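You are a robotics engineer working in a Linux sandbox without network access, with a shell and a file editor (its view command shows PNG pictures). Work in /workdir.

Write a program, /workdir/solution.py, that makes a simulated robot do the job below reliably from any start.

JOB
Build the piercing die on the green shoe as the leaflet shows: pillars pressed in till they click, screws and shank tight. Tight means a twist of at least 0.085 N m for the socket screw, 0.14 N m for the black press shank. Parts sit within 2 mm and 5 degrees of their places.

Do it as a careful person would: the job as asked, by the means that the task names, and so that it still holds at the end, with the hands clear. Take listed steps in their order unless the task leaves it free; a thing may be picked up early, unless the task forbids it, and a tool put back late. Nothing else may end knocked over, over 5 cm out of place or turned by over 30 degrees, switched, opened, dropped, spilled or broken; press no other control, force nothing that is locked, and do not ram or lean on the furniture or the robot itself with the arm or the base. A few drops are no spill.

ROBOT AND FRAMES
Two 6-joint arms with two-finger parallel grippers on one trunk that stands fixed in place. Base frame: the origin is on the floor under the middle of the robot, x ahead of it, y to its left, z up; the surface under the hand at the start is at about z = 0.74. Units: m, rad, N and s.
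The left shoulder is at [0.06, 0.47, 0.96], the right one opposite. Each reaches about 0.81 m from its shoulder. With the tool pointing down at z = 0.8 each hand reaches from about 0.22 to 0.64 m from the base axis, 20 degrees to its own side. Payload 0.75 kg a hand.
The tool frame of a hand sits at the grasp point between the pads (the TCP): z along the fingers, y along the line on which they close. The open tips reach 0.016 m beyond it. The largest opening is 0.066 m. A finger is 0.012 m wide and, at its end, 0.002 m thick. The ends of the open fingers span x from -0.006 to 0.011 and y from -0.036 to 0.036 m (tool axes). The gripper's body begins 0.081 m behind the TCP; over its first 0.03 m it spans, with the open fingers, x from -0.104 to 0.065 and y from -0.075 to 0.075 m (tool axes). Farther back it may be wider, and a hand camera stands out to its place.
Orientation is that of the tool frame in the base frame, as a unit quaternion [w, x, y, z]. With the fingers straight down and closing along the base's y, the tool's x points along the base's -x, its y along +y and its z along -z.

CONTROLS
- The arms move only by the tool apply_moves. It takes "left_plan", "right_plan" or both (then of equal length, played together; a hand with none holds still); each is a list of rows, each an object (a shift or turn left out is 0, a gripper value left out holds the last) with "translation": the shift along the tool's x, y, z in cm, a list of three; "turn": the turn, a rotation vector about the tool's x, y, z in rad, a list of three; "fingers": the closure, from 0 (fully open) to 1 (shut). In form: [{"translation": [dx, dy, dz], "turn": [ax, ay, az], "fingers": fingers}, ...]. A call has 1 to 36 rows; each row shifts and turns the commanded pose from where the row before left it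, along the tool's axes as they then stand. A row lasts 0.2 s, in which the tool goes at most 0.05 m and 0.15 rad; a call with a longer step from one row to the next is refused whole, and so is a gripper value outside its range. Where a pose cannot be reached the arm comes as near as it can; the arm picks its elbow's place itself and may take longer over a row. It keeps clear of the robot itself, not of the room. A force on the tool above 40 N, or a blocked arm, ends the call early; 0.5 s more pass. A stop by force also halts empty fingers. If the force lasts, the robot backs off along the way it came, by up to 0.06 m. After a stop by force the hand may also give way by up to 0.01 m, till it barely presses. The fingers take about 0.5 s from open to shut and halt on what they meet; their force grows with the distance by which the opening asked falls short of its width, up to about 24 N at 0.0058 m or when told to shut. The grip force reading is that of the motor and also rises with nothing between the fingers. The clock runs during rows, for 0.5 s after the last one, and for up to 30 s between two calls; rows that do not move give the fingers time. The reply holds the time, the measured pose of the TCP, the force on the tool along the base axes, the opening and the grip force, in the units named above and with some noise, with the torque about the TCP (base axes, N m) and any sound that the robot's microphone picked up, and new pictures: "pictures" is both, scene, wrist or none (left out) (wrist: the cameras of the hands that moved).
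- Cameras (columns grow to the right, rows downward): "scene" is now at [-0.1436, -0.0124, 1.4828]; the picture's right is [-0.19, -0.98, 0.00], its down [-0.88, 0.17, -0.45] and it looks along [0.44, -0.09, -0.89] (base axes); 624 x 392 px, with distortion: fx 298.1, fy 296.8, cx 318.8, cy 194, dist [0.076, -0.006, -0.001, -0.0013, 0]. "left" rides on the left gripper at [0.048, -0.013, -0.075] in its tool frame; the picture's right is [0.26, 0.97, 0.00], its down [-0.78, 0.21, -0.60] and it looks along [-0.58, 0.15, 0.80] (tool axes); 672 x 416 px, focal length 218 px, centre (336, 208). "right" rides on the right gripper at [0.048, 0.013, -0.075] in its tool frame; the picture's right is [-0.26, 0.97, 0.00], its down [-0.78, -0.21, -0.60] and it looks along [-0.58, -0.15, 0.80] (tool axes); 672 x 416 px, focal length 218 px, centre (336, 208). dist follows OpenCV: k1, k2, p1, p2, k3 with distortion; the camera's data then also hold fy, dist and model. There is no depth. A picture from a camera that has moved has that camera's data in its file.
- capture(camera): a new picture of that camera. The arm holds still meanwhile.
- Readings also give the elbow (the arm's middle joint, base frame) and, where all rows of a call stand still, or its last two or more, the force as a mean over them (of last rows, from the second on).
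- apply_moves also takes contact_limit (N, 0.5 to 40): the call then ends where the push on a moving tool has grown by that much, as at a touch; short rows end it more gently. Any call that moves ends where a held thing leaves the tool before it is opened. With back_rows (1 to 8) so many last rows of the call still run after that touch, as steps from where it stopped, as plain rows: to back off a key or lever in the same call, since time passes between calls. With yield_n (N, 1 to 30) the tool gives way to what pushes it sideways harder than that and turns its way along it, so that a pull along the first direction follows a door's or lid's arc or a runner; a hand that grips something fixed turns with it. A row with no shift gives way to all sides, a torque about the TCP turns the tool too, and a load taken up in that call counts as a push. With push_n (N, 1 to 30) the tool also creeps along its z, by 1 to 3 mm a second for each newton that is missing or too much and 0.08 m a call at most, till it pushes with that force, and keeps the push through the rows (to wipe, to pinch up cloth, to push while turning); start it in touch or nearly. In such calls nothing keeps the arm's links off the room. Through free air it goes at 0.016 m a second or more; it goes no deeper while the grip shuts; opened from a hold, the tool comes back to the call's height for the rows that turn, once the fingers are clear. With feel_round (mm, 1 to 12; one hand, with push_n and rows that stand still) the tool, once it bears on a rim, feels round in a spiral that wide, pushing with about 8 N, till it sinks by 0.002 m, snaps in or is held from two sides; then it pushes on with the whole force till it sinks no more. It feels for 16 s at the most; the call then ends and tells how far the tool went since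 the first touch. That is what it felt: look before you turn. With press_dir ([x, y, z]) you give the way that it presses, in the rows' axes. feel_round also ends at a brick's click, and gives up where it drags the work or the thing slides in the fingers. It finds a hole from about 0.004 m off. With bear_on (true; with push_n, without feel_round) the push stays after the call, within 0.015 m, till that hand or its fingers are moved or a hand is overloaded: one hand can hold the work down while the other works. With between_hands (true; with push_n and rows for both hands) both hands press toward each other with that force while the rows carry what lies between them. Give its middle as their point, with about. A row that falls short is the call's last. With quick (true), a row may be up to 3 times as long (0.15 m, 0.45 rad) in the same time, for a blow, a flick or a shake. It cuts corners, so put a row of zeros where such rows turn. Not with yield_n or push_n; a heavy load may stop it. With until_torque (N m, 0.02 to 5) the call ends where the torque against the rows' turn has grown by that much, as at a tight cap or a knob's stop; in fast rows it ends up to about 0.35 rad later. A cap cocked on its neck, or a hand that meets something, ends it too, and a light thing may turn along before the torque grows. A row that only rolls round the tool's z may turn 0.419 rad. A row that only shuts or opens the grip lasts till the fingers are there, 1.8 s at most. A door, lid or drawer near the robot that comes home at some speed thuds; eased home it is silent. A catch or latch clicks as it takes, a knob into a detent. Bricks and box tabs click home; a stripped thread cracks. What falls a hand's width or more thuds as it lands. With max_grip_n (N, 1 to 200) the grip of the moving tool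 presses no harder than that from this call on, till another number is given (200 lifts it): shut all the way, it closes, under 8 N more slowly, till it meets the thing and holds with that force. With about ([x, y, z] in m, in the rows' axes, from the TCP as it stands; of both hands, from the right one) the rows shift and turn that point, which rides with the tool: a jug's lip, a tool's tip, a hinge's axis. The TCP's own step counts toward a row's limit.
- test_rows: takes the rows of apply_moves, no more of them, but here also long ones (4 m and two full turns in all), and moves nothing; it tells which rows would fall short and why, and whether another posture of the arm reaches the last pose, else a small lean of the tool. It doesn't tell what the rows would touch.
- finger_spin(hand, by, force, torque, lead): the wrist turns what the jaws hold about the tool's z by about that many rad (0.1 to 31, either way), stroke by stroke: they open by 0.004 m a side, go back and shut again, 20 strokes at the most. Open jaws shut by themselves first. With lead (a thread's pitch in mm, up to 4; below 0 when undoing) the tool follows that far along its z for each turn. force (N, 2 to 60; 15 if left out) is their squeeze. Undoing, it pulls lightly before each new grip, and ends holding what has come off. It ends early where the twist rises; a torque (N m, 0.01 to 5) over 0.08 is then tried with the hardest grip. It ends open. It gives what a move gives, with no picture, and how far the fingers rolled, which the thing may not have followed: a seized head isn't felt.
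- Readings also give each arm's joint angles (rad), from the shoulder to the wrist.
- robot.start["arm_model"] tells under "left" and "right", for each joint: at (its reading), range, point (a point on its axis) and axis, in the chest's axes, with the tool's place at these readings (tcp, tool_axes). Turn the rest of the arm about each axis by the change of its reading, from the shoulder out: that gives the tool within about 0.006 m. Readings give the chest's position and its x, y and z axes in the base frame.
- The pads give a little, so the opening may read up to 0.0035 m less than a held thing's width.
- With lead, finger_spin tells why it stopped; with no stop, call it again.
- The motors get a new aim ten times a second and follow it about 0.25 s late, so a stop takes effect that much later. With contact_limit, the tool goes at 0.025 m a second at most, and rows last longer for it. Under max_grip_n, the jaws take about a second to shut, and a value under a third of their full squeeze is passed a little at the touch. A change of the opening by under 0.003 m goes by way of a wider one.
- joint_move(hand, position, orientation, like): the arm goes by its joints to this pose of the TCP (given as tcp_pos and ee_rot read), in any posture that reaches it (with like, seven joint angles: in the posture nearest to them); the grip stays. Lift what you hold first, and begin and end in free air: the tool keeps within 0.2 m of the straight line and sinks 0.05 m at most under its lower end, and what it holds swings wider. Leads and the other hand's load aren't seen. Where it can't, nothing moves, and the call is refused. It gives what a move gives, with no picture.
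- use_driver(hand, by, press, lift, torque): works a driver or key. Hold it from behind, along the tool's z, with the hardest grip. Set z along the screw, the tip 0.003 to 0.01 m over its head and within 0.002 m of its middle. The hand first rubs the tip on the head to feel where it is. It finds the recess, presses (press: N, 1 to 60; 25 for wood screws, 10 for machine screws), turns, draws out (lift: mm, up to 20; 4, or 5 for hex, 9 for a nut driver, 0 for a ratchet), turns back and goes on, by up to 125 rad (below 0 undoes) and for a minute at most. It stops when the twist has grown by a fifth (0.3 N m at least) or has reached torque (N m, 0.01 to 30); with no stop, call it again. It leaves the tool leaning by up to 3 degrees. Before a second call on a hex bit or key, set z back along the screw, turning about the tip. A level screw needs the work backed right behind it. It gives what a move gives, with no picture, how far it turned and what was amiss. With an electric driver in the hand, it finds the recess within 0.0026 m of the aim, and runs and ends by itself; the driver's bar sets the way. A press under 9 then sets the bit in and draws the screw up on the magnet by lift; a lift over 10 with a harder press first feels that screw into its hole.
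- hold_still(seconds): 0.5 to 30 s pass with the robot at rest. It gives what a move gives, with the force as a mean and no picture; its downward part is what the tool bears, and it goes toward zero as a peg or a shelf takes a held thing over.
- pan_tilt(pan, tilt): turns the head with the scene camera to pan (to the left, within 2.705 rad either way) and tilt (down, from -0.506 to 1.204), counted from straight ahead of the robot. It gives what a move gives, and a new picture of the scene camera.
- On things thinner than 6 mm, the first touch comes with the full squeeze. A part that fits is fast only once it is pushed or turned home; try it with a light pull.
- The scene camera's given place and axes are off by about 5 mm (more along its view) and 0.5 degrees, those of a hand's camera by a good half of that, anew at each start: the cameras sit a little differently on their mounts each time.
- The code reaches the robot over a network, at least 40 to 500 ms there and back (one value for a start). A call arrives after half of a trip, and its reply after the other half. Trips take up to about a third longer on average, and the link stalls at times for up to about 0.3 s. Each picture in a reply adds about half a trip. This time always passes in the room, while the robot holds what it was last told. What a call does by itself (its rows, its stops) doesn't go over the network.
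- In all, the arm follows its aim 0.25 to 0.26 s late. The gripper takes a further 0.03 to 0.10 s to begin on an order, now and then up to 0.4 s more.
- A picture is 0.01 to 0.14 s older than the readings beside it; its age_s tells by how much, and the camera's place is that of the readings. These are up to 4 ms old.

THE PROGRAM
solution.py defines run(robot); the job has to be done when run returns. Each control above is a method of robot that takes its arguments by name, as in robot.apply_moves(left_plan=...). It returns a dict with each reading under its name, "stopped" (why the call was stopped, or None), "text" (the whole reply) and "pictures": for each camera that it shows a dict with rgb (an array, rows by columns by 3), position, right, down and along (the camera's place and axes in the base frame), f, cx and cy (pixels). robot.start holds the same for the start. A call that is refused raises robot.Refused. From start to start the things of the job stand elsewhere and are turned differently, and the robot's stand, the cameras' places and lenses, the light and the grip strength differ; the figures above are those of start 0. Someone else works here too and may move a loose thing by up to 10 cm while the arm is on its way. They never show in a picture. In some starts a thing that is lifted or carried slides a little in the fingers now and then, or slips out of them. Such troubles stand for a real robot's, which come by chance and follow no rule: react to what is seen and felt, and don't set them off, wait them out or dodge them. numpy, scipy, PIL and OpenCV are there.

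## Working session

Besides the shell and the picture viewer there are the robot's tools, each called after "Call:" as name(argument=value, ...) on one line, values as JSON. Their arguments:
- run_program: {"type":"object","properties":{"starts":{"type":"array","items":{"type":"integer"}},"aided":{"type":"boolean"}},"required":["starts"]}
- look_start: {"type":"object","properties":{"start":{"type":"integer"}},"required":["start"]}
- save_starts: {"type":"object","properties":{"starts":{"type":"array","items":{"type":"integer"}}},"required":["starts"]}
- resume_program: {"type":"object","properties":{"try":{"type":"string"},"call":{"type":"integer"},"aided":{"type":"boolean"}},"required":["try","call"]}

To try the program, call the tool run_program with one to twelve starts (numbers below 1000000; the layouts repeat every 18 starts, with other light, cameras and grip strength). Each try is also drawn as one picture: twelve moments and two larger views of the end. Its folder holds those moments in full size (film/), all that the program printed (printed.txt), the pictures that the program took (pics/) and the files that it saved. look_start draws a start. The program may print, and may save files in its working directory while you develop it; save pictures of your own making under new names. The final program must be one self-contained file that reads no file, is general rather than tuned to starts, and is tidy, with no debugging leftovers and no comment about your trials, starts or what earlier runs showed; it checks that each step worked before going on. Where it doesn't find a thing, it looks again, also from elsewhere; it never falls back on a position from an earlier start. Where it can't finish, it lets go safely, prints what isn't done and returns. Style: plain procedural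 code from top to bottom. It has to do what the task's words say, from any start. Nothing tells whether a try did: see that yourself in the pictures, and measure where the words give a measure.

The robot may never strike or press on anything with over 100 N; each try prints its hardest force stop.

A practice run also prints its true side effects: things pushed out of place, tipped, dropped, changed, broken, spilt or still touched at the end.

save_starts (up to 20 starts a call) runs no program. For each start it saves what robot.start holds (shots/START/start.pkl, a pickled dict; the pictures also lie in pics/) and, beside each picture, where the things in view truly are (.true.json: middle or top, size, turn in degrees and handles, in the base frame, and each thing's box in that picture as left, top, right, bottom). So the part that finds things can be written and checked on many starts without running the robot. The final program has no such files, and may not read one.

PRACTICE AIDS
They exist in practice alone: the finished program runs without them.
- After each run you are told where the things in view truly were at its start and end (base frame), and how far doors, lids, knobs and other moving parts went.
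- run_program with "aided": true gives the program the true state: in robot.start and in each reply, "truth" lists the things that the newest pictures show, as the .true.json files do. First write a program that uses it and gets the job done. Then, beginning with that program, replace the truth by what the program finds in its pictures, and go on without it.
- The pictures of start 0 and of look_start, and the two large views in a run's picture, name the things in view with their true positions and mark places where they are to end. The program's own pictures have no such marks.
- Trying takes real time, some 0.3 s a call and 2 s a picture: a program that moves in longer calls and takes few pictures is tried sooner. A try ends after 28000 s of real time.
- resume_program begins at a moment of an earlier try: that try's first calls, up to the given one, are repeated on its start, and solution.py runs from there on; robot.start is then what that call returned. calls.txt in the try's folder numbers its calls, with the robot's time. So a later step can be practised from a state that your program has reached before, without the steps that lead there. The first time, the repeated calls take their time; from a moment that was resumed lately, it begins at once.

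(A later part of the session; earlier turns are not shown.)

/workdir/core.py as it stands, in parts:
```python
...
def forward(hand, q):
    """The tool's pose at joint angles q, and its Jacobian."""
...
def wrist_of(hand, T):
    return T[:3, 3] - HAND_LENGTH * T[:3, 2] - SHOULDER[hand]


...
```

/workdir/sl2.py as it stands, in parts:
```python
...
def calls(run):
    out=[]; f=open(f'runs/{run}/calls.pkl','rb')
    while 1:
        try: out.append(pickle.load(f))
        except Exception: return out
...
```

```bash
cd /workdir; cat harness.py ev.sh seg.sh sm.py; cat lost.py lv.py t39.py; ls runs | tail -15
```

```text
"""development harness: logs, states for resuming, comparison with the truth"""
import sys,pickle,time,os,json,traceback,functools
import core as C
from core import *
np.set_printoptions(precision=1,suppress=True,linewidth=220)
S=dict(n=0,t=0,depth=0,truth=None,last=None)
TRUE={'shoe':'shoe','die plate':'die plate','stripper':'stripper','punch plate':'punch plate','blue plate':'pressure plate','screw':'screw','pillar':'pillar','spring':'spring','punch':'piercing punch','shank':'shank'}
def P(*a): print('%4d %4.0f'%(S['n'],S['t']),' '*S['depth'],*a)
class Wrap:
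    def __init__(s,r): s.r=r; s.start=r.start; s.Refused=r.Refused; s.log=open('calls.pkl','wb')
    def __getattr__(s,k):
        f=getattr(s.r,k)
        def g(**kw):
            try: r=f(**kw)
            except s.Refused as e: P('REFUSED',k,e); raise
            S['n']+=1; S['t']=r['time_s']; S['last']=r
            if r.get('pictures') and 'truth' in r: S['truth']=r['truth']
            pickle.dump((S['n'],k,kw,{a:b for a,b in r.items() if a not in('pictures','text')}),s.log); s.log.flush()
            extra=[l for l in r['text'].split('\n') if 'out of reach' not in l and not l.startswith(('left','right','time_s','chest','head pan','stops so far','stopped in','truth')) and l.strip() and 'picture' not in l[:12]]
            extra+=[l for l in r['text'].split('\n') if 'out of reach' in l]
            if r['time_s']-S.get('t_step',r['time_s'])>S.get('cap',420) or r['time_s']>3600: raise SystemExit('step too long')
            if extra or r.get('stopped'): P('#',k,str(r.get('stopped'))[:110],str(extra)[:160])
            return r
        return g
def six(d): return np.r_[d[:3]*1e3,d[3:]/DEG]
def short(a):
    if isinstance(a,np.ndarray) and a.shape==(4,4): return str(np.round(a[:3,3]*1e3,1))
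    if isinstance(a,dict) and 'grasp' in a:
        if a['cost']==np.inf: return 'NONE'
        return '%s %s c%.1f lean %.0f%s'%(a['name'],a['hand'],a['cost'],np.arctan2(a['grasp'][0,2],-a['grasp'][2,2])/DEG,'' if a.get('seated') else ' spare')
    if isinstance(a,(dict,list)): return ''
    if isinstance(a,(float,np.floating)): return '%.1f'%(a*1e3)
    return str(a)[:40]
def true_of(name):
    k=TRUE.get(kind_of(name)); c=centre_of(things[name])
    L=[x for x in (S['truth'] or []) if k and k in x['name']]
    if not L: return ''
    x=min(L,key=lambda x:np.linalg.norm(np.array(x['centre'])-c))
    return 'true-belief %s z%s tilt %s yaw %s'%((np.array(x['centre'])-c)*1e3,x.get('foot_top_z'),x.get('tilt_deg',x.get('tilt')),x.get('turn_deg',x.get('yaw')))
def trace(name,post=None,pre=True):
    f=getattr(C,name)
    @functools.wraps(f)
    def g(*a,**k):
        if pre: P(name,*[short(x) for x in a]); S['depth']+=1
        try: r=f(*a,**k)
        finally: S['depth']-=bool(pre)
        if post:
            o=post(r,*a,**k)
            if o: P(' =',name,o)
        return r
    setattr(C,name,g)
def name_of(thing): return next((n for n,t in things.items() if t is thing),'die')
def foot(hand):
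    n=arms[hand]['held']; T=things[n]['T'] if n else tool_now(hand)@pose((0,0,.016))
    L=inv(things['shoe']['T'])@T; r=S['last']
    return '%s tilt %.1f F%s tz%.2f o%.1f'%(L[:3,3]*1e3,np.arccos(abs(T[2,2]))/DEG,np.round(r[hand+'_ft_force']),r[hand+'_wrist_torque'][2],r[hand+'_opening']*1e3)
def save(tag,**more):
    pickle.dump((arms,things,table_top,S['n'],more),open(f'state_{S["n"]}.pkl','wb')); P('== STATE',tag); S['t_step']=S['t'] or 1e9
def install():
    of=C.refit
    def refit(view,thing,spread):
        T0=thing['T']; r=fit(view,thing,spread); n=name_of(thing)
        ok=of(view,thing,spread) if False else r['score']>0.48
        if ok: thing['T']=r['T']
        d=twist(inv(T0)@r['T']); d[:3]=(r['T']-T0)[:3,3]
        P('fit',n,'s%.2f n%d'%(r['score'],r['count']),six(d),true_of(n if n!='die' else 'shoe'))
        return ok
    C.refit=refit
    oh=C.refit_held
    def refit_held(view):
        n=arms[view['hand']]['held']; T0=things[n]['T']; sc=[]; f=C.fit
        def ff(*a): r=f(*a); sc.append('%.2f'%r['score']); return r
        C.fit=ff; r=oh(view); C.fit=f; d=twist(inv(T0)@things[n]['T']); d[:3]=(things[n]['T']-T0)[:3,3]
        P('held',n,*sc,six(d),true_of(n)); return r
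    C.refit_held=refit_held
    ord_=C.refit_die
    def refit_die(view,*a):
        T0=things['shoe']['T']; sc=[]; f=C.fit
        def ff(*a): r=f(*a); sc.append('s%.2f n%d'%(r['score'],r['count'])); return r
        C.fit=ff; r=ord_(view,*a); C.fit=f; d=twist(inv(T0)@things['shoe']['T']); d[:3]=(things['shoe']['T']-T0)[:3,3]
        P('fit die',*sc,six(d)[[0,1,5]],true_of('shoe')[:30]); return r
    C.refit_die=refit_die
    ot=C.tighten
    def tighten(hand,*a):
        f=C.follow
        def ff(*b,**k): r=f(*b,**k); P('roll %.2f '%rolled(hand)+foot(hand)); return r
        C.follow=ff
        try: return ot(hand,*a)
        finally: C.follow=f
    C.tighten=tighten
    olf=C.look_for
    def look_for(name,places,again):
        pickle.dump((name,places,arms,things,table_top,S['n']),open(f'lost_{S["n"]}.pkl','wb')); S['t_step']=S['t']
        if again>1: raise SystemExit('lost for good')
        olf(name,places,again); P('found',name,np.round(centre_of(things[name])*1e3),'tilt %.0f'%(np.arccos(things[name]['T'][2,2])/DEG),true_of(name))
    C.look_for=look_for
    oho=C.hover_over
    def hover_over(hand,T):
        name=arms[hand]['held']
        if (S.get('drop_from',99)<=S.get('k',-1) or name in S.get('drop_names',())) and name not in S.setdefault('dropped',[]):
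            S['dropped'].append(name); hover=raised(T,entry_at(name,T)+.02)@inv(arms[hand]['grip']); path=route(hand,hover)[0]
            share=np.random.default_rng(S['n']).uniform(.2,1); P('DROP',name,'%.2f'%share)
            follow({hand:path[:max(1,int(share*len(path)))]}); stay(hand,fingers=min(OPEN,arms[hand]['opening']+.012)); stay(hand,fingers=0)
        return oho(hand,T)
    C.hover_over=hover_over
    ov=C.view_in
    def view_in(reply,hand):
        v=ov(reply,hand); pickle.dump((dict(v,rgb=cv2.imencode('.png',v['rgb'])[1]),arms,things),open(f'views/{S["n"]}.pkl','wb')); return v
    C.view_in=view_in; os.makedirs('views',exist_ok=True)
    for n in 'pick_up set_down draw_out look_for survey slide_die push_back draw_near bring let_go'.split(): trace(n)
    trace('feed',lambda r,*a:'%.1f'%(r*1e3)); trace('press_home',lambda r,*a:str(r)); trace('screw_down'); trace('tighten',lambda r,*a:str(r))
    trace('settle',lambda r,*a:'%.1f'%(r*1e3) if r>.0015 else '',False)
    trace('off_seat',lambda r,*a:'%.1f'%(r*1e3) if r<1 else '',False)
    for n in ('stir','dip','trim','centre_on'): trace(n,lambda r,hand,*a,**k:' '.join(short(x) for x in a if isinstance(x,float))+' '+foot(hand),False)
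    oroll=C.roll
    def roll(hand,angle,**k):
        if S.get('spy') and k.get('fingers'): k['pictures']='wrist'
        r=oroll(hand,angle,**k)
        P('roll %.2f '%rolled(hand)+foot(hand),[(x['foot_top_z'][0],x['yaw']) for x in r.get('truth',[]) if 'shank' in x['name']] if 'pictures' in k else ''); return r
    C.roll=roll
    trace('move',lambda r,hand,*a,**k:foot(hand) if k.get('touching') and arms[hand]['held'] else '',False)
    trace('holds',lambda r,hand,n:'' if r else 'NO %.1f'%(arms[hand]['opening']*1e3),False)
    od=C.do_step
    def do_step(*step):
        k=[i for i,s in enumerate(STEPS) if s[:2]==step[:2]][0]; save(f'step {k} {step[0]}',step=k,home=S['home']); S['spy']=False; S['k']=k; od(*step)
    C.do_step=do_step
    on=C.draw_near
    def draw_near():
        S['home']=things['shoe']['T']; save('mapped',step=-1,home=S['home'])
        for n in things: P(n,np.round(centre_of(things[n])*1e3),'' if things[n]['T'][2,2]>.9 else 'NOT UPRIGHT') if kind_of(n) in('screw','spring','shank','shoe','rack','block','leaflet') else 0
        on()
    C.draw_near=draw_near
    ol=C.let_go
    def let_go(): save('end',step=len(STEPS),home=S.get('home')); ol()
    C.let_go=let_go
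def layout(robot):
    def same(k):
        j=json.load(open(f'/workdir/shots/{k}/pics/000_scene.true.json')); L=j if isinstance(j,list) else j['things']
        return sum(np.linalg.norm(np.subtract(x['centre'],y['centre']))<.004 for x in L for y in robot.start['truth'])
    return max(range(18),key=same)
def go(robot,resume=None,until=None,ending=True,drops={},names=()):
    S['drop_names']=names
    sys.stdout=open('out.txt','w',buffering=1); install(); w=Wrap(robot)
    if drops: S['drop_from']=drops.get(layout(robot),99); P('layout',layout(robot),'drops from',S['drop_from'])
    try:
        if resume:
            a,t,tt,n,more=pickle.load(open('/workdir/runs/%s/state_%d.pkl'%resume,'rb')); S['n']=n; S['home']=more['home']
            for k in t: t[k].update(KINDS[kind_of(k)])
            for k in t:
                for kind,seat,_ in STEPS:
                    if 'seat' in t[k] and kind==kind_of(k) and np.allclose(t[k]['seat'][:2,3],np.array(seat[:2])*MM): t[k]['seat']=seat_at(*seat)
            link['robot']=w; arms.update(a); things.update(t); table_top.update(tt)
            try:
                if more['step']<0: C.draw_near()
                for step in STEPS[max(more['step'],0):until]: C.do_step(*step)
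            except Trouble as e: P('TROUBLE',e)
            if until is not None and until<len(STEPS): save('until',step=until,home=S['home'])
            elif ending: C.let_go(); C.push_back(S['home']); C.park()
        else: C.run(w)
    except BaseException: traceback.print_exc(file=sys.stdout)
    P('END cpu %.0f'%time.process_time())
for s in "$@"; do echo == $s; grep -E "DROP|found|not seen|no hand|did not|no longer|not go|lost|STATE end|Stopped|Not done|too far|not come|not get|is not seen|blocked|Error|built|too long|pop" runs/$s/out.txt | sed 's/true-belief/tb/' | cut -c1-135 | uniq; done
seg () 
{ 
    awk -v a=$2 -v b=$3 '($1+0>=a && $1+0<=b)||($1+0==0&&f){print} {f=($1+0>=a&&$1+0<=b)}' runs/$1/out.txt | sed 's/  */ /g; s/true-belief/tb/; s/\[ /[/g' | cut -c1-${4:-135}
}
import sys,glob,re
for d in sorted(glob.glob(f'runs/{sys.argv[1]}_start*')):
    L=open(d+'/out.txt').read().split('\n'); out=[]; last=''
    for l in L:
        m=re.match(r'\s*(\d+)\s+(\d+)\s+(.*)',l)
        if m and '== STATE' in l: last=m.group(3)[9:]; out.append('%s@%s'%(last.replace('step ','').split()[0],m.group(2))) if '-t' in sys.argv else 0
        elif m and (m.group(3).startswith(('#','REFUSED','TROUBLE')) and 'snap' not in l): out.append('[%s %s %s]'%(m.group(1),last,m.group(3)[:130]))
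        elif not m and l.strip() and not l.startswith(' '): out.append('[%s: %s]'%(last,l[:70]))
        elif m and 'END' in l: out.append(l.strip())
    print(d[5:],' '.join(out))
"""offline test of look_for on logged losses"""
import glob,sys,os,copy
from dev import *
from sl2 import calls
TRUE={'blue plate':'pressure plate','punch':'piercing punch'}
def load_lost(f):
    run=f.split('/')[1]; name,places,a,t,tt,n=pickle.load(open(f,'rb'))
    arms.update(a); things.clear(); things.update(t); table_top.update(tt)
    ns=sorted(int(os.path.basename(g)[:-4]) for g in glob.glob(f'runs/{run}/views/*.pkl')); ns=[k for k in ns if k>n][:24]
    if len(ns)<24: return None
    V=[]
    for k in ns:
        v=pickle.load(open(f'runs/{run}/views/{k}.pkl','rb'))[0]; v['rgb']=cv2.imdecode(v['rgb'],1); V.append(v)
    kind=TRUE.get(kind_of(name),kind_of(name)); tr={}
    for k,_,_,r in calls(run):
        if k in ns:
            for x in r.get('truth',[]):
                if kind in x['name']: tr[x['name'],tuple(np.round(x['centre'],2))]=x
    others=[centre_of(th) for k,th in things.items() if k!=name and kind_of(k)==kind_of(name)]
    tr=[x for x in tr.values() if all(np.linalg.norm(o-x['centre'])>.012 for o in others)]
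    return name,places,V,tr
if __name__=='__main__':
    of=C.fallen_poses; seen=[]
    def ff(*a): r=of(*a); seen.append(sorted([round(float(s),2) for T,s in r])[::-1]); return r
    C.fallen_poses=ff
    fs=[f for a in sys.argv[1:] for f in sorted(glob.glob(f'runs/{a}.pkl'))]
    for f in fs:
        L=load_lost(f)
        if not L: continue
        name,places,V,tr=L; C.survey=lambda again:V; t0=time.time()
        try: C.look_for(name,places,0); c=centre_of(things[name]); o='err %s tilt %.0f yaw %.0f'%(np.round(min([(c-x['centre'])*1e3 for x in tr],key=np.linalg.norm,default=c*1e3)),np.arccos(things[name]['T'][2,2])/DEG,heading(things[name]['T'])/DEG)
        except Trouble as e: o=str(e)
        print(f[5:-4],name,[(np.round(np.array(x['centre'])*1e3).astype(int).tolist(),x.get('tilt_deg',x.get('tilt')),x.get('turn_deg',x.get('yaw'))) for x in tr][:2],o,seen,'%.0fs'%(time.time()-t0),flush=True); seen.clear()
"""best crops of a lost part"""
from lost import *
ims=[]
for a in sys.argv[1:]:
    name,places,V,tr=load_lost(f'runs/{a}.pkl'); c=np.array(tr[0]['centre']); things.pop(name); sc=[]
    for v in V:
        p=carry(inv(camera_of(v)),c); u=project(v,p)
        if p[2]>.03 and 20<u[0]<650 and 20<u[1]<360 and free_pixels(v)[int(u[1]),int(u[0])]: sc.append((p[2]*(1+(np.linalg.norm(u-v['centre'])/400)**2),len(sc),v,u))
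    sc.sort(key=lambda x:x[0]); print(a,len(sc),[round(s[0],2) for s in sc[:6]])
    for k in range(4):
        if k<len(sc):
            _,_,v,u=sc[k]; x,y=np.clip(u,[110,80],[672-110,416-80]).astype(int); im=v['rgb'][...,::-1].copy(); cv2.circle(im,tuple(u.astype(int)),2,(0,0,255),-1)
            ims.append(cv2.resize(im[y-80:y+80,x-110:x+110],None,fx=1.6,fy=1.6,interpolation=cv2.INTER_CUBIC))
        else: ims.append(np.zeros((256,352,3),np.uint8))
cv2.imwrite('v/a.png',grid(ims,4))
from lost import *
from t31 import why
STEP={k:[s for s in STEPS if s[0]==k] for k in set(s[0] for s in STEPS)}
for f in [f for a in sys.argv[1:] for f in sorted(glob.glob(f'runs/{a}.pkl'))]:
    name,places,V,tr=load_lost(f); C.survey=lambda again:V; cache='v/'+f[5:].replace('/','_')
    if os.path.exists(cache): t=pickle.load(open(cache,'rb')); things.update(t)
    else: C.look_for(name,places,0); pickle.dump(things,open(cache,'wb'))
    n=sum('seat' in t and kind_of(k)==kind_of(name) for k,t in things.items()); _,seat,early=STEP[kind_of(name)][n]
    t0=time.time(); print(f[5:],name,np.round(centre_of(things[name])*1e3),things[name]['T'][:3,2])
    try: w=best_way(name,raised(seat_at(*seat),early*MM)); G=things[name]['T']@about_z(w['spins'][0])@w['grasp']; print('   ',w['hand'],'cost %.1f'%w['cost'],w['seated'],'tool z',G[:3,2],'tool y',G[:3,1],'%.0fs'%(time.time()-t0))
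    except Trouble as e: print('   ',e); why(name,top=2)
034_start81
034_start82
034_start85
035_start100
035_start101
035_start104
035_start105
035_start107
035_start90
035_start91
035_start93
035_start94
035_start96
035_start97
035_start99
```

```bash
cd /workdir; bash ev.sh 035_start97 | cut -c1-220
```

```text
== 035_start97
  78  270    DROP die plate 0.54
 111  402    found die plate [331. 204. 772.] tilt 11 tb [-4.  -1.7 -0.8] z[0.76, 0.783] tilt 12 yaw -96.0
 150  566    found die plate [350. 196. 773.] tilt 5 tb [-4.5 -2.2 -0. ] z[0.762, 0.784] tilt 5 yaw -92.0
 191  655    DROP stripper 0.98
 225  791    found stripper [364.  44. 782.] tilt 4 tb [-4.3 -2.4 -0.4] z[0.773, 0.791] tilt 4 yaw -91.0
 560 1537    DROP punch plate 0.58
 593 1670    found punch plate [ 315. -129.  776.] tilt 2 tb [-5.5 -2.3 -0.8] z[0.77, 0.78] tilt 0 yaw -80.0
 732 2020    DROP blue plate 0.73
 765 2155    found blue plate [464. -51. 745.] tilt 0 tb [-5.6 -2.8 -0.1] z[0.74, 0.75] tilt 180 yaw -114.0
the way of the right arm is blocked
shank is no longer where it was
 921 2592    found shank [576. -40. 752.] tilt 90 tb [-4.6 -3.3  1. ] z[0.736, 0.769] tilt 90 yaw -115.0
no hand can get at shank
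 949 2721    found shank [576. -40. 752.] tilt 90 tb [-4.7 -3.3  1.1] z[0.736, 0.769] tilt 90 yaw -115.0
no hand can get at shank
 977 2854    found shank [576. -40. 752.] tilt 90 tb [-4.7 -3.4  0.6] z[0.736, 0.769] tilt 90 yaw -115.0
no hand can get at shank
1005 2987    found shank [576. -40. 752.] tilt 90 tb [-5.  -3.2  1.2] z[0.736, 0.769] tilt 90 yaw -115.0
no hand can get at shank
1033 3120    found shank [576. -40. 752.] tilt 90 tb [-4.7 -3.   0.6] z[0.736, 0.769] tilt 90 yaw -115.0
no hand can get at shank
1061 3250    found shank [576. -40. 752.] tilt 90 tb [-5.  -3.5  1. ] z[0.736, 0.769] tilt 90 yaw -115.0
no hand can get at shank
1089 3383    found shank [576. -40. 752.] tilt 90 tb [-4.7 -3.1  0.6] z[0.736, 0.769] tilt 90 yaw -115.0
no hand can get at shank
1117 3514    found shank [575. -40. 753.] tilt 90 tb [-4.5 -2.7  0.4] z[0.736, 0.769] tilt 90 yaw -115.0
no hand can get at shank
Stopped: shank could not be put in its place. Not done: shank.
1117 3514  == STATE end
```

```bash
cd /workdir; . seg.sh; seg 035_start97 660 900 150
```

```text
 661 1864 held punch 3 0.79 0.79 0.84 [0.3 -0.2 -0.1 0.3 -0.3 -0. ] tb [-4.1 -2.5 -0.1] z[0.842, 0.896] tilt 0 yaw -124.0
 661 1864 fit die s0.79 n453 [0.2 -0. 0. ] tb [-4.2 -1.5 11. ] z
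 661 1864 feed left [350.7 22. 779.5] 42.5
 664 1868 = trim [17.3 1.7 86.3] tilt 0.6 F[-4. 5. 2.] tz0.05 o11.5
 665 1870 = dip 7.3 [15. 0.7 80.3] tilt 0.3 F[0. -0. 4.] tz-0.02 o11.5
 666 1873 = stir 1.5 2.5 [16.9 -0.4 74.5] tilt 0.7 F[5. -7. 3.] tz-0.02 o11.5
 667 1874 = move [16.4 0.3 67.3] tilt 0.4 F[2. -4. 4.] tz0.02 o11.5
 668 1876 = move [16.2 -0.4 59.6] tilt 0.7 F[0. -4. 4.] tz-0.03 o11.5
 669 1877 = move [16.5 -0.6 51.1] tilt 0.9 F[-0. -2. 5.] tz-0.10 o11.5
 670 1879 = move [16.5 -0.7 43.5] tilt 0.9 F[2. -3. 4.] tz-0.05 o11.5
 671 1880 = move [16.4 -0.7 38.6] tilt 0.8 F[1. -1. 6.] tz0.01 o11.5
 671 1880 = feed -0.9
 675 1886 fit die s0.75 n497 [-0.4 0.1 -0. ] tb [-3.8 -1.6 11. ] z
 675 1886 fit punch 3 s0.94 n36 [0.2 0. -1.3 -0.2 0.1 0. ] tb [-4.5 -2.2 -0.2] z[0.778, 0.832] tilt 0 yaw -124.0
 675 1886 = off_seat 0.2
 675 1886 == STATE step 11 punch
 675 1886 bring punch 1 [-16.5 0. 38. ] 1.5 None
 675 1886 pick_up punch 1 left c0.0 lean 0
 678 1909 fit punch 1 s0.84 n37 [-0. -0.2 -0.1 0. -0. -0. ] tb [-3.4 -2.8 0.1] z[0.75, 0.804] tilt 0 yaw -97.0
 678 1909 = settle 2.4
 681 1914 draw_out left [503.4 288.8 749.9]
 682 1916 = move [-255.2 145.2 34.6] tilt 0.1 F[-2. 1. -7.] tz0.02 o11.8
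 683 1918 = move [-254.9 144.6 56. ] tilt 0.1 F[-2. 1. -7.] tz0.01 o11.8
 684 1919 held punch 1 0.77 0.76 0.75 [-0.1 -0.2 -0.2 0.1 -0.2 0. ] tb [-3.5 -3. 0.5] z[0.797, 0.851] tilt 1 yaw -97.0
 684 1919 set_down left [-16.5 0. 39.5] True
 687 1926 held punch 1 0.87 [0.4 0.3 -0.1 0.5 -0.1 0. ] tb [-3.8 -2. -1.1] z[0.842, 0.897] tilt 1 yaw -130.0
 687 1926 fit die s0.74 n516 [0.2 0. 0. ] tb [-3.9 -1.7 11. ] z
 687 1926 feed left [351.5 55.2 779.5] 42.5
 689 1929 = trim [-15.7 0.8 86.5] tilt 0.7 F[3. -4. 4.] tz-0.01 o11.8
 690 1931 = dip 7.5 [-16.4 0.5 77.9] tilt 0.6 F[2. -4. 4.] tz0.01 o11.8
 691 1932 = dip 4.0 [-17.8 -0.8 72.8] tilt 1.1 F[-0. 1. 3.] tz-0.02 o11.8
 692 1933 = move [-17.3 -0.2 64.5] tilt 0.9 F[2. -3. 5.] tz0.02 o11.8
 693 1935 = move [-17. 0.2 55.5] tilt 1.0 F[3. -3. 4.] tz-0.02 o11.8
 694 1936 = move [-17.2 -0.2 45.8] tilt 1.0 F[1. -4. 5.] tz-0.03 o11.8
 695 1938 = move [-16.9 -0.1 39. ] tilt 1.1 F[2. -1. 7.] tz0.03 o11.8
 695 1938 = feed -0.5
 699 1943 fit die s0.72 n528 [0. -0.7 -0.1] tb [-4. -1. 11.] z[0.
 699 1943 fit punch 1 s0.86 n37 [0.1 -0. -0.2 -0.1 0.1 -0. ] tb [-3.6 -1.4 -1.3] z[0.778, 0.832] tilt 0 yaw -130.0
 699 1943 = off_seat 1.3
 699 1943 == STATE step 12 punch
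 699 1943 bring punch 2 [-49.5 0. 38. ] 1.5 None
 699 1943 pick_up punch 2 left c0.0 lean 0
 702 1956 fit punch 2 s0.77 n37 [-0.5 -0.2 -0.1 0. -0. -0. ] tb [-3.8 -2. 0.1] z[0.75, 0.804] tilt 0 yaw -97.0
 704 1961 draw_out left [498.8 253. 749.9]
 705 1963 = move [-219. 141.5 34.4] tilt 0.3 F[-3. 1. -8.] tz0.03 o11.2
 706 1964 = move [-219. 139.4 58.3] tilt 0.3 F[-2. 1. -7.] tz-0.05 o11.2
 707 1965 held punch 2 0.64 0.66 0.72 [0.7 0.2 -3. 0.6 1.5 0. ] tb [-5. -2.4 3.3] z[0.8, 0.854] tilt 2 yaw -97.0
 707 1965 set_down left [-49.5 0. 39.5] True
 710 1973 held punch 2 0.82 [0.1 -0.1 -0. 0.5 -0. -0. ] tb [-4.6 -1.1 1.7] z[0.843, 0.898] tilt 2 yaw -147.0
 710 1973 fit die s0.86 n393 [0.2 0.6 -0.1] tb [-4.1 -1.6 11. ] z
 710 1973 feed left [352.8 88.1 779.5] 42.5
 712 1976 = trim [-48.3 1.3 84.1] tilt 0.6 F[-2. 5. 2.] tz0.00 o11.2
 713 1977 = dip 5.1 [-48.8 0.9 77.7] tilt 0.7 F[-5. 7. 1.] tz0.03 o11.2
 714 1978 = dip 4.0 [-49.5 0.5 70.9] tilt 1.0 F[-5. 6. 1.] tz0.01 o11.2
 715 1980 = move [-48.2 1.6 61.6] tilt 1.0 F[2. -2. 4.] tz-0.05 o11.2
 716 1982 = move [-47.9 1.9 54.1] tilt 1.1 F[3. -3. 5.] tz-0.01 o11.2
 717 1983 = move [-48.2 1.4 44.7] tilt 1.1 F[2. -3. 5.] tz-0.02 o11.2
 718 1984 = move [-47.9 1.5 37.4] tilt 1.0 F[2. -2. 5.] tz-0.05 o11.2
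 718 1984 = feed -2.1
 722 1990 fit die s0.86 n422 [-0. -0.3 0.1] tb [-4.1 -1.3 11. ] z
 722 1990 fit punch 2 s0.84 n37 [0. -0.2 0.3 0. 0.4 -0. ] tb [-3.8 -2.3 -1.8] z[0.778, 0.832] tilt 0 yaw -148.0
 722 1990 = off_seat 1.8
 722 1990 == STATE step 13 blue plate
 722 1990 bring blue plate [0. 0. 92.] 0.0 None
 722 1990 pick_up blue plate right c1.3 lean 10
 727 2011 fit blue plate s0.92 n239 [-0.1 -0.3 0.5 -0. 0.1 -0. ] tb [-5. -1.6 -0.5] z[0.76, 0.77] tilt 0 yaw -75.0
 727 2011 = settle 2.7
 730 2017 draw_out right [338. -203.5 760.5]
 731 2019 = move [242.3 -5.5 37. ] tilt 0.2 F[0. -2. -16.] tz-0.08 o41.8
 732 2020 held blue plate 0.89 [-0. 0.5 0.1 -0.2 -0. -0.1] tb [-5. -2. -0.6] z[0.777, 0.787] tilt 0 yaw -75.0
 732 2020 set_down right [0. 0. 92.] True
 732 2020 DROP blue plate 0.73
blue plate slipped out of the fingers
 735 2028 look_for blue plate 0
 735 2028 survey 0
 765 2155 found blue plate [464. -51. 745.] tilt 0 tb [-5.6 -2.8 -0.1] z[0.74, 0.75] tilt 180 yaw -114.0
 765 2155 pick_up blue plate right c1.5 lean 10
 768 2185 fit blue plate s0.97 n187 [-0. -0.2 1. -0. 0.1 -0.2] tb [-5.6 -2.6 -1.1] z[0.74, 0.75] tilt 180 yaw -114.0
 769 2187 = settle 2.2
 773 2194 = settle 2.3
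 774 2195 draw_out right [463.6 -51.4 741.1]
 775 2197 = move [90.1 111. 2.8] tilt 1.5 F[6. 6. -19.] tz0.02 o41.8
 776 2199 = stir 1.0 -5.0 [89.7 111.2 5.2] tilt 1.5 F[5. 4. -15.] tz-0.02 o41.8
 777 2201 = move [89.9 112.1 5.7] tilt 1.3 F[17. 19. -19.] tz0.05 o41.8
 778 2203 = stir 1.0 -5.0 [90.6 110.9 6.1] tilt 1.6 F[5. 5. -15.] tz-0.05 o41.8
 779 2205 = move [90.4 113.3 6.4] tilt 1.3 F[19. 19. -17.] tz0.04 o41.8
 780 2207 = stir 1.0 -5.0 [91.8 113.3 6.4] tilt 1.5 F[10. 10. -14.] tz0.01 o41.8
 781 2209 = move [90.5 112.6 6.3] tilt 1.1 F[17. 18. -18.] tz0.03 o41.8
 782 2211 = stir 1.0 -5.0 [90.7 114.6 8.6] tilt 1.2 F[10. 11. -13.] tz0.03 o41.8
 783 2213 = move [89.6 112.3 9.2] tilt 1.0 F[8. 10. -17.] tz-0.02 o41.8
 784 2215 = stir 1.0 -5.0 [89.9 112. 10.1] tilt 1.1 F[16. 15. -16.] tz-0.01 o41.8
 785 2216 = move [89.6 113.6 10.6] tilt 0.9 F[7. 6. -16.] tz0.00 o41.8
 786 2219 = stir 1.0 -5.0 [89.8 114.1 10.6] tilt 0.9 F[7. 8. -15.] tz-0.01 o41.8
 787 2220 = move [87.4 114.6 13.8] tilt 0.5 F[19. 19. -16.] tz0.01 o41.8
 788 2221 held blue plate 0.98 [0.8 0.2 0.2 0.2 -0.8 -0. ] tb [-4.6 -2.7 -1.6] z[0.752, 0.764] tilt 180 yaw -114.0
 788 2221 set_down right [0. 0. 92.] True
 789 2223 # apply_moves stopped in row 5 (right hand): the force on the tool passed its limit at 40 N (the readings are from after the []
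 791 2226 # apply_moves stopped in row 5 (right hand): the force on the tool passed its limit at 40 N (the readings are from after the []
 793 2229 # apply_moves stopped in row 5 (right hand): the force on the tool passed its limit at 40 N (the readings are from after the []
the way of the right arm is blocked
 794 2230 set_down right [338.2 -203.1 760. ] False
 795 2232 # apply_moves stopped in row 5 (right hand): the force on the tool passed its limit at 40 N (the readings are from after the []
 797 2235 # apply_moves stopped in row 7 (right hand): the force on the tool passed its limit at 40 N (the readings are from after the []
 799 2239 # apply_moves stopped in row 8 (right hand): the force on the tool passed its limit at 40 N (the readings are from after the []
the way of the right arm is blocked
 800 2240 set_down right [338.2 -203.1 760. ] False
 803 2250 held blue plate 0.94 [-0. 0.1 -0.2 -0. -0. 0.1] tb [-4.6 -2.2 0. ] z[0.78, 0.79] tilt 180 yaw -75.0
 803 2250 feed right [338.2 -203.1 760. ] 0.0
 806 2254 = trim [240.8 -5.7 23.3] tilt 0.5 F[-2. -1. 0.] tz0.10 o41.8
 807 2255 = dip 6.3 [242.5 -6.4 20.5] tilt 0.2 F[1. -2. 8.] tz0.05 o41.8
 807 2255 = feed 0.5
 811 2261 fit blue plate s0.94 n242 [-1.7 -0.2 0.3 -0.3 0.3 0.4] tb [-5.5 -1.7 -0.3] z[0.76, 0.77] tilt 180 yaw -74.0
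 811 2261 pick_up blue plate right c1.1 lean 10
 814 2266 fit blue plate s0.94 n243 [-0.1 0. 0. -0. 0. 0. ] tb [-5.4 -1.8 -0.4] z[0.76, 0.77] tilt 180 yaw -74.0
 819 2275 draw_out right [336.4 -203.3 760.4]
 820 2277 = move [242.8 -6.6 36.3] tilt 0.6 F[0. -0. -15.] tz-0.07 o41.9
 821 2278 held blue plate 0.94 [0.7 0.4 0.2 -0.2 -0.2 0. ] tb [-4.5 -1.7 0.1] z[0.776, 0.787] tilt 180 yaw -74.0
 821 2278 set_down right [0. 0. 92.] True
 824 2288 held blue plate 0.95 [-0.1 -0.1 0. 0.6 0.2 0. ] tb [-3.6 -2.5 -0.3] z[0.875, 0.885] tilt 180 yaw -92.0
 824 2288 fit die s0.96 n39 [-0.1 0. -0.1] tb [-4. -1.8 11. ] z
 824 2288 feed right [351. 38.8 832. ] 23.5
 827 2292 = trim [0.6 -0.3 118.4] tilt 0.5 F[-8. -13. -5.] tz-0.05 o41.9
 828 2293 = dip 5.9 [0.5 -0. 113. ] tilt 0.5 F[-1. -1. 0.] tz0.05 o41.9
 829 2295 = dip 4.0 [0.3 -0. 111.5] tilt 0.6 F[1. 3. 1.] tz0.09 o41.9
 830 2299 = stir 2.0 2.5 [-0. -0.4 104.3] tilt 1.0 F[5. 7. -2.] tz0.06 o41.9
 831 2301 = move [-0.5 0.4 96.4] tilt 0.8 F[2. 1. 3.] tz0.05 o41.9
 832 2302 = move [-0.5 0.6 94.9] tilt 0.8 F[-4. -8. 7.] tz0.13 o41.9
 833 2307 = stir 2.0 4.0 [-0.3 0.3 94.9] tilt 0.8 F[2. 4. 5.] tz0.09 o41.9
 834 2308 = move [-0.4 0.4 94.9] tilt 0.8 F[4. 4. 8.] tz0.06 o41.9
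 835 2314 = stir 3.0 5.5 [-0.5 0.2 94.8] tilt 1.0 F[-11. -19. 2.] tz0.05 o41.9
 836 2316 = move [-0.6 0.3 94.8] tilt 1.0 F[-3. -5. 6.] tz0.02 o41.9
 837 2323 = stir 4.0 7.0 [-0.7 0.4 94.5] tilt 1.3 F[-3. -4. 7.] tz-0.01 o41.9
 838 2324 = move [-0.9 0.1 94.5] tilt 0.7 F[14. 22. -4.] tz0.07 o41.9
 840 2334 = stir 5.0 8.5 [-1.4 0.2 94. ] tilt 0.7 F[3. 3. 8.] tz0.15 o41.9
 841 2335 = move [-1.5 0.3 93.9] tilt 0.7 F[6. 10. 10.] tz0.01 o41.9
 841 2335 = feed 1.9
 845 2341 fit die s0.67 n189 [0.1 0.1 -0. ] tb [-4.1 -1.9 11. ] z
 845 2341 fit blue plate s0.97 n224 [-0.1 -0.3 3. 0. 2.7 -0.2] tb [-4. -1.8 -0. ] z[0.83, 0.849] tilt 177 yaw -92.0
 845 2341 = off_seat 3.0
 845 2341 pick_up blue plate left c0.1 lean 0
 851 2364 fit blue plate s0.99 n222 [0. 0. -0.3 0. -0. 0.1] tb [-4. -1.8 0.3] z[0.83, 0.849] tilt 177 yaw -92.0
 856 2372 draw_out left [351. 38.6 834.7]
 857 2374 = move [-0.3 -0.2 120.8] tilt 2.5 F[-2. 0. -13.] tz0.02 o41.7
 858 2375 = move [0.2 0.1 136.5] tilt 2.7 F[0. 0. -15.] tz0.02 o41.7
 859 2376 held blue plate 0.94 [-0.1 -0.2 0. -0.3 0.6 0.2] tb [-4.2 -1.9 -0.1] z[0.873, 0.891] tilt 178 yaw -92.0
 859 2376 set_down left [0. 0. 92.] True
 862 2381 held blue plate 0.91 [0. -0.1 0. -0. 0.1 0. ] tb [-4.4 -2.6 -0.1] z[0.874, 0.884] tilt 180 yaw -92.0
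 862 2381 fit die s0.95 n63 [0.3 -0.2 0.4] tb [-4.4 -1.8 11. ] z
 862 2381 feed left [351.4 38.8 832. ] 23.5
 865 2386 = trim [0.2 0.3 116.6] tilt 0.1 F[-2. 5. -4.] tz-0.05 o41.7
 866 2387 = dip 4.1 [0.6 -0. 112.7] tilt 0.2 F[-7. 10. -5.] tz-0.02 o41.7
 867 2388 = dip 4.0 [1.1 0.3 112.2] tilt 0.0 F[-3. 5. 0.] tz-0.04 o41.7
 868 2393 = stir 2.0 2.5 [-0.5 -1.1 106.6] tilt 0.7 F[-9. 15. -8.] tz0.01 o41.7
 869 2395 = move [0.3 -0.5 96.4] tilt 0.1 F[2. -3. 2.] tz0.02 o41.7
 870 2396 = move [0. -0.6 94.6] tilt 0.2 F[-10. 14. -1.] tz0.10 o41.7
 871 2398 = move [0.1 -0.5 94.6] tilt 0.2 F[-6. 10. 2.] tz0.13 o41.7
 872 2402 = stir 2.0 4.0 [0.2 -0.1 94.4] tilt 0.6 F[-3. 5. 4.] tz0.01 o41.7
 873 2403 = move [0.4 0.1 94.4] tilt 0.1 F[7. -10. 11.] tz0.01 o41.7
 874 2409 = stir 3.0 5.5 [0.3 -0.4 94.4] tilt 0.2 F[-1. 2. 5.] tz0.00 o41.7
 875 2411 = move [0.4 -0.1 94.3] tilt 0.2 F[6. -11. 10.] tz0.04 o41.7
 876 2418 = stir 4.0 7.0 [0.5 -0. 94.1] tilt 0.0 F[-4. 6. 6.] tz0.06 o41.7
 877 2419 = move [0.6 -0.2 94.2] tilt 0.1 F[-7. 11. 1.] tz0.00 o41.7
 879 2428 = stir 5.0 8.5 [1.3 -0.1 93.7] tilt 0.2 F[-10. 14. 4.] tz0.00 o41.7
 880 2430 = move [1.1 -0. 93.6] tilt 0.1 F[7. -9. 8.] tz-0.06 o41.7
 880 2430 = feed 1.6
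 884 2435 fit die s0.75 n208 [-0.2 -0.5 -0.2] tb [-4.2 -1.3 11. ] z
 884 2435 fit blue plate s0.97 n230 [0.3 -0.2 2.5 0. -2.7 -0.1] tb [-4.5 -1.3 0.5] z[0.83, 0.849] tilt 177 yaw -92.0
 884 2435 = off_seat 2.5
 884 2435 == STATE step 14 shank
 884 2435 bring shank [0. 0. 92.5] 5.0 <function screw_down at 0x7fc4df241ee0>
 884 2435 pick_up shank right c0.3 lean 20
 890 2463 fit shank s0.15 n95 [2.2 -2.6 -0. 0. -0. 0. ] tb [83.3 -21. -10.9] z[0.736, 0.769] tilt 90 yaw -115.0
shank is no longer where it was
 890 2463 look_for shank 0
 890 2463 survey 0
```

```bash
cd /workdir; cat sl2.py | head -20; cat dev.py | head -40; cat > t40.py <<'E'
import sys
from dev import *
from sl2 import calls
run,a,b,hand=sys.argv[1],int(sys.argv[2]),int(sys.argv[3]),sys.argv[4]
np.set_printoptions(precision=3,suppress=True,linewidth=200)
for n,k,kw,r in calls(run):
    if a<=n<=b:
        q=np.delete(r[hand+'_joint angles'],2); T=forward(hand,q)[0]
        rows=kw.get(hand+'_plan',[]); d=sum((np.array(x.get('translation',[0,0,0])) for x in rows),np.zeros(3))
        print(n,k[:5],len(rows),'cmd',np.round(T[:3,:3]@d*10,1),'q',q,'p',np.round(np.array(r[hand+'_tcp_pos'])*1e3,1),'w %.3f'%np.linalg.norm(wrist_of(hand,T)),'F',np.round(r[hand+'_ft_force']),'S' if r['stopped'] else '')
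E
python t40.py 035_start97 768 803 right
```

```text
import glob,pickle,numpy as np
def calls(run):
    out=[]; f=open(f'runs/{run}/calls.pkl','rb')
    while 1:
        try: out.append(pickle.load(f))
        except Exception: return out
if __name__=='__main__':
  for f in sorted(glob.glob('runs/03[1-4]_start*/calls.pkl')):
    run=f.split('/')[1]; L=calls(run); g={}
    for n,k,kw,r in L:
        for h in('left','right'):
            o=r[h+'_opening']*1e3
            if r[h+'_gripper_force']>8 and 39<o<58: g.setdefault((h[0],int(o>50)),[]).append((o,r[h+'_gripper_force']))
    print(run,{k:np.round(np.median(v,0),1).tolist() for k,v in sorted(g.items())})
  for run,n0 in (('034_start85',102),('033_start70',156),('031_start50',143)):
    for n,k,kw,r in calls(run):
        if n0-2<=n<=n0: print(run,n,r['time_s'],r['left_tcp_pos'],r['left_opening'],r['left_gripper_force'],r['left_ft_force'],len(kw.get('left_plan',[])),r['stopped'])
import pickle,json,time,sys
import core as C
from core import *
np.set_printoptions(precision=2,suppress=True,linewidth=200)
STARTS=[0,1,2,4,5,6,7,8,10,12,13,16]
def load(st):
    V=pickle.load(open(f'runs/012_start{st}/views.pkl','rb')); things.clear()
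    for h in HANDS: arms[h]=dict(offset=np.zeros(6),held=None,mount=CAMERA[h].copy())
    for v in V: v.update(f=v['cam']['f'],centre=np.array([v['cam']['cx'],v['cam']['cy']])-.5,table=np.log([150,145,115.]))
    return V
def overlay(v,names=None,scale=1):
    im=cv2.resize(v['rgb'][...,::-1],None,fx=scale,fy=scale,interpolation=cv2.INTER_CUBIC); cam=camera_of(v); fr=free_pixels(v)
    for n,t in things.items():
        if names and n not in names: continue
        for p in visible_edges(v,t,inv(cam)@t['T'],fr)[0]: cv2.circle(im,tuple((((p+.5)*scale-.5)*8).astype(int)),4*(scale>1),(0,0,255) if t['colour']!='red' else (255,255,0),-1,shift=3)
    return im
def grid(ims,n):
    ims=ims+[ims[0]*0]*(-len(ims)%n); return np.vstack([np.hstack(ims[i:i+n]) for i in range(0,len(ims),n)])
768 apply 1 cmd [0. 0. 0.] q [ 0.782  0.855  1.112  0.047  1.028 -0.443] p [460.1 -61.9 798.7] w 0.543 F [ 1.  1. -2.] 
769 apply 3 cmd [-2.3 -2.2 -0.6] q [ 0.78   0.845  1.133  0.045  1.031 -0.438] p [456.7 -66.7 797.6] w 0.541 F [-2. -2. -3.] 
770 apply 11 cmd [  4.    7.6 -41.7] q [ 0.784  0.941  1.08   0.047  0.979 -0.44 ] p [462.2 -57.6 760.9] w 0.548 F [-3. -3. -1.] 
771 apply 3 cmd [-1.2 -1.  -4.7] q [ 0.784  0.949  1.07   0.051  0.984 -0.44 ] p [462.2 -57.4 757.9] w 0.549 F [-12. -12.   2.] 
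772 apply 3 cmd [ 0.1  0.1 -0. ] q [ 0.784  0.949  1.077  0.051  0.97  -0.442] p [462.7 -57.  756.7] w 0.548 F [6. 8. 0.] 
773 apply 3 cmd [-0.6 -0.6  0.1] q [ 0.784  0.949  1.08   0.047  0.972 -0.438] p [462.5 -58.4 755.7] w 0.548 F [9. 8. 4.] 
774 apply 2 cmd [0. 0. 0.] q [ 0.785  0.949  1.082  0.051  0.97  -0.438] p [461.1 -57.2 755.4] w 0.547 F [1. 1. 1.] 
775 apply 5 cmd [10.   9.7 46.5] q [ 0.785  0.948  1.075  0.051  1.007 -0.438] p [457.2 -60.2 757.2] w 0.548 F [  6.   6. -19.] 
776 apply 8 cmd [ -4.7  -2.7 -12.4] q [ 0.785  0.946  1.072  0.052  1.014 -0.431] p [457.5 -59.8 759.6] w 0.549 F [  5.   4. -15.] 
777 apply 5 cmd [2.6 0.3 8.8] q [ 0.785  0.944  1.073  0.047  1.009 -0.44 ] p [458.2 -60.  760.1] w 0.549 F [ 17.  19. -19.] 
778 apply 8 cmd [-3.4 -2.3 -8.1] q [ 0.785  0.942  1.075  0.051  1.016 -0.438] p [457.1 -60.6 760.5] w 0.548 F [  5.   5. -15.] 
779 apply 4 cmd [3.4 2.3 8.4] q [ 0.785  0.941  1.079  0.04   1.002 -0.429] p [459.3 -60.5 760.8] w 0.548 F [ 19.  19. -17.] 
780 apply 8 cmd [-0.6 -2.8 -7.3] q [ 0.785  0.939  1.08   0.037  1.005 -0.426] p [459.3 -61.8 760.8] w 0.548 F [ 10.  10. -14.] 
781 apply 4 cmd [0.2 3.5 8.1] q [ 0.785  0.937  1.084  0.045  0.998 -0.436] p [458.6 -60.6 760.7] w 0.547 F [ 17.  18. -18.] 
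782 apply 8 cmd [ 0.2 -2.4 -6.3] q [ 0.785  0.935  1.08   0.037  1.002 -0.433] p [460.5 -60.8 763. ] w 0.548 F [ 10.  11. -13.] 
783 apply 4 cmd [-1.4  0.9  6.3] q [ 0.785  0.934  1.08   0.051  1.009 -0.44 ] p [458.4 -59.8 763.5] w 0.548 F [  8.  10. -17.] 
784 apply 8 cmd [-2.  -1.5 -5. ] q [ 0.785  0.932  1.08   0.052  1.011 -0.438] p [458.1 -60.1 764.5] w 0.548 F [ 16.  15. -16.] 
785 apply 3 cmd [3.5 2.2 5.4] q [ 0.785  0.932  1.08   0.045  1.005 -0.438] p [459.6 -59.8 765. ] w 0.548 F [  7.   6. -16.] 
786 apply 8 cmd [-0.6 -1.8 -3.4] q [ 0.785  0.929  1.086  0.042  1.    -0.433] p [460.  -60.  764.9] w 0.547 F [  7.   8. -15.] 
787 apply 3 cmd [1.9 4.1 7.3] q [ 0.785  0.929  1.077  0.049  1.002 -0.438] p [460.6 -57.8 768.1] w 0.548 F [ 19.  19. -16.] 
788 apply 1 cmd [-1.4 -1.4 -6.2] q [ 0.785  0.929  1.077  0.052  1.002 -0.438] p [460.5 -57.3 768.6] w 0.548 F [  5.   6. -13.] 
789 apply 15 cmd [-92.8 113.4 109.7] q [ 0.785  0.927  1.037  0.044  1.119 -0.426] p [453.8 -65.4 778.5] w 0.553 F [ 3.  2. -2.] S
790 joint 0 cmd [0. 0. 0.] q [ 0.785  0.927  1.038  0.044  1.14  -0.426] p [450.6 -68.3 777.5] w 0.553 F [ -3.  -4. -11.] 
791 apply 15 cmd [-80.3 124.3 103.7] q [ 0.785  0.927  1.005  0.037  1.251 -0.419] p [442.6 -77.1 787.3] w 0.557 F [ 4.  4. -1.] S
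792 joint 0 cmd [0. 0. 0.] q [ 0.785  0.927  1.004  0.037  1.271 -0.419] p [439.9 -79.8 787.4] w 0.557 F [ -5.  -5. -11.] 
793 apply 14 cmd [-70.5 129.3  87.7] q [ 0.785  0.927  0.941  0.033  1.405 -0.408] p [434.6 -85.5 806.6] w 0.564 F [ 2.  3. -1.] S
794 joint 0 cmd [0. 0. 0.] q [ 0.785  0.929  0.935  0.033  1.424 -0.408] p [432.6 -87.6 807.7] w 0.565 F [ -4.  -5. -12.] 
795 apply 30 cmd [-127.6  -67.9  130.9] q [ 0.785  0.929  0.876  0.03   1.545 -0.4  ] p [427.6 -93.1 827.2] w 0.571 F [ 4.  4. -1.] S
796 joint 0 cmd [0. 0. 0.] q [ 0.785  0.93   0.867  0.03   1.566 -0.4  ] p [426.4 -94.2 829.4] w 0.572 F [ -5.  -5. -11.] 
797 apply 30 cmd [-122.1  -64.2  105.1] q [ 0.785  0.934  0.735  0.028  1.747 -0.391] p [424.3 -97.1 869.3] w 0.584 F [ 5.  5. -1.] S
798 joint 0 cmd [0. 0. 0.] q [ 0.787  0.935  0.716  0.028  1.772 -0.391] p [423.7 -97.7 874. ] w 0.585 F [ -7.  -8. -11.] 
799 apply 30 cmd [-121.1  -66.    66.5] q [ 0.785  0.937  0.641  0.031  1.861 -0.396] p [422.2 -98.8 897. ] w 0.591 F [ 6.  7. -2.] S
800 joint 0 cmd [0. 0. 0.] q [ 0.785  0.941  0.606  0.031  1.895 -0.394] p [421.9 -98.8 905.3] w 0.593 F [-11. -10. -11.] 
801 apply 26 cmd [ -52.1 -127.9  -24.9] q [ 0.686  0.171  1.906  0.159  1.038 -1.279] p [ 335.4 -209.3  902.2] w 0.398 F [11. 11. -8.] 
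802 apply 10 cmd [  -0.4    2.7 -112.7] q [ 0.696  0.384  2.023  0.213  0.705 -1.351] p [ 332.  -207.1  795.9] w 0.370 F [-0. -1. -8.] 
803 apply 1 cmd [-1.1  1.1  0. ] q [ 0.696  0.384  2.021  0.213  0.705 -1.351] p [ 331.8 -207.   795.9] w 0.371 F [ 2.  1. -7.] 
```

```bash
cd /workdir; . seg.sh; seg 035_start97 600 660 150 | grep -v "= move"
```

```text
 601 1707 held punch plate 0.83 [0.1 -0. 0. 0.6 -0.1 -0.1] tb [-4.5 -1.5 -0.5] z[0.789, 0.799] tilt 0 yaw -80.0
 601 1707 set_down right [0. 0. 72.] True
 604 1716 held punch plate 0.83 [-0.1 0.2 -0.1 0.6 0.2 0.1] tb [-3.6 -2.5 -1. ] z[0.874, 0.885] tilt 1 yaw -92.0
 604 1716 fit die s0.96 n39 [-0.6 0. -0. ] tb [-3.9 -1.4 11. ] z
 604 1716 feed right [350.9 38.4 812. ] 43.0
 607 1721 = trim [-1.1 -0.3 118.4] tilt 0.4 F[8. 13. -10.] tz-0.02 o41.8
 608 1722 = dip 6.4 [-0.1 -0.7 112.4] tilt 0.2 F[-9. -18. -4.] tz0.00 o41.8
 609 1724 = dip 4.0 [-0. -0.5 108.9] tilt 0.5 F[-2. -4. -2.] tz0.06 o41.8
 612 1728 = feed 1.0
 616 1734 fit die s0.83 n231 [0.2 0.6 0. ] tb [-4.1 -2. 11. ] z
 616 1734 fit punch plate s0.85 n267 [-0.2 -0.5 1.5 -0.2 0.3 -0. ] tb [-3.8 -1.5 -1.5] z[0.812, 0.822] tilt 0 yaw -92.0
 616 1734 = off_seat 1.5
 616 1734 == STATE step 9 punch
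 616 1734 bring punch 4 [49.5 0. 38. ] 1.5 None
 616 1734 pick_up punch 4 left c0.1 lean 10
 622 1778 fit punch 4 s0.85 n41 [0.7 -0.6 -0. 0. 0. 0. ] tb [-3.6 -2.1 0. ] z[0.75, 0.804] tilt 0 yaw -97.0
 622 1778 = settle 2.3
 624 1783 draw_out left [491.6 181.1 750. ]
 627 1788 held punch 4 0.70 0.69 0.80 [2. -0.5 -3.6 0.2 1.2 0. ] tb [-6.5 -2. 4. ] z[0.799, 0.853] tilt 1 yaw -97.0
 627 1788 set_down left [49.5 0. 39.5] True
 630 1795 held punch 4 0.77 0.78 0.77 [0.1 -0. 0. 0.1 -0.1 -0. ] tb [-5.7 -1.2 3. ] z[0.844, 0.899] tilt 1 yaw -122.0
 630 1795 fit die s0.82 n354 [-0.5 -0.3 0.1] tb [-3.5 -1.7 11. ] z
 630 1795 feed left [349.1 -10.8 779.5] 42.5
 633 1799 = trim [49.2 1.3 85.3] tilt 0.1 F[-1. 1. 4.] tz0.00 o11.4
 634 1800 = dip 6.3 [48. -0.1 78.4] tilt 0.6 F[-5. 9. -0.] tz0.05 o11.3
 635 1802 = dip 4.0 [48.1 0.2 75.8] tilt 0.5 F[3. -4. 4.] tz-0.01 o11.3
 643 1813 = feed 1.1
 647 1819 fit die s0.85 n364 [0.4 -0.1 -0.1] tb [-4. -1.5 11. ] z
 647 1819 fit punch 4 s0.91 n36 [0.1 0.2 0.7 -0.3 -0.4 -0. ] tb [-4.6 -1.5 2.8] z[0.782, 0.837] tilt 4 yaw -120.0
 647 1819 = off_seat 2.2
 647 1819 == STATE step 10 punch
 647 1819 bring punch 3 [16.5 0. 38. ] 1.5 None
 647 1819 pick_up punch 3 left c0.0 lean 5
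 650 1843 fit punch 3 s0.88 n39 [0.7 -0.4 -0. 0. 0. 0. ] tb [-3.8 -3.1 0. ] z[0.75, 0.804] tilt 0 yaw -97.0
 650 1843 = settle 2.3
 655 1852 draw_out left [495.8 217.1 750. ]
 658 1857 held punch 3 0.70 0.71 0.76 [-0.3 -0. -0.2 0.3 -0. -0. ] tb [-3.7 -2.7 0.2] z[0.798, 0.852] tilt 1 yaw -97.0
 658 1857 set_down left [16.5 0. 39.5] True
```

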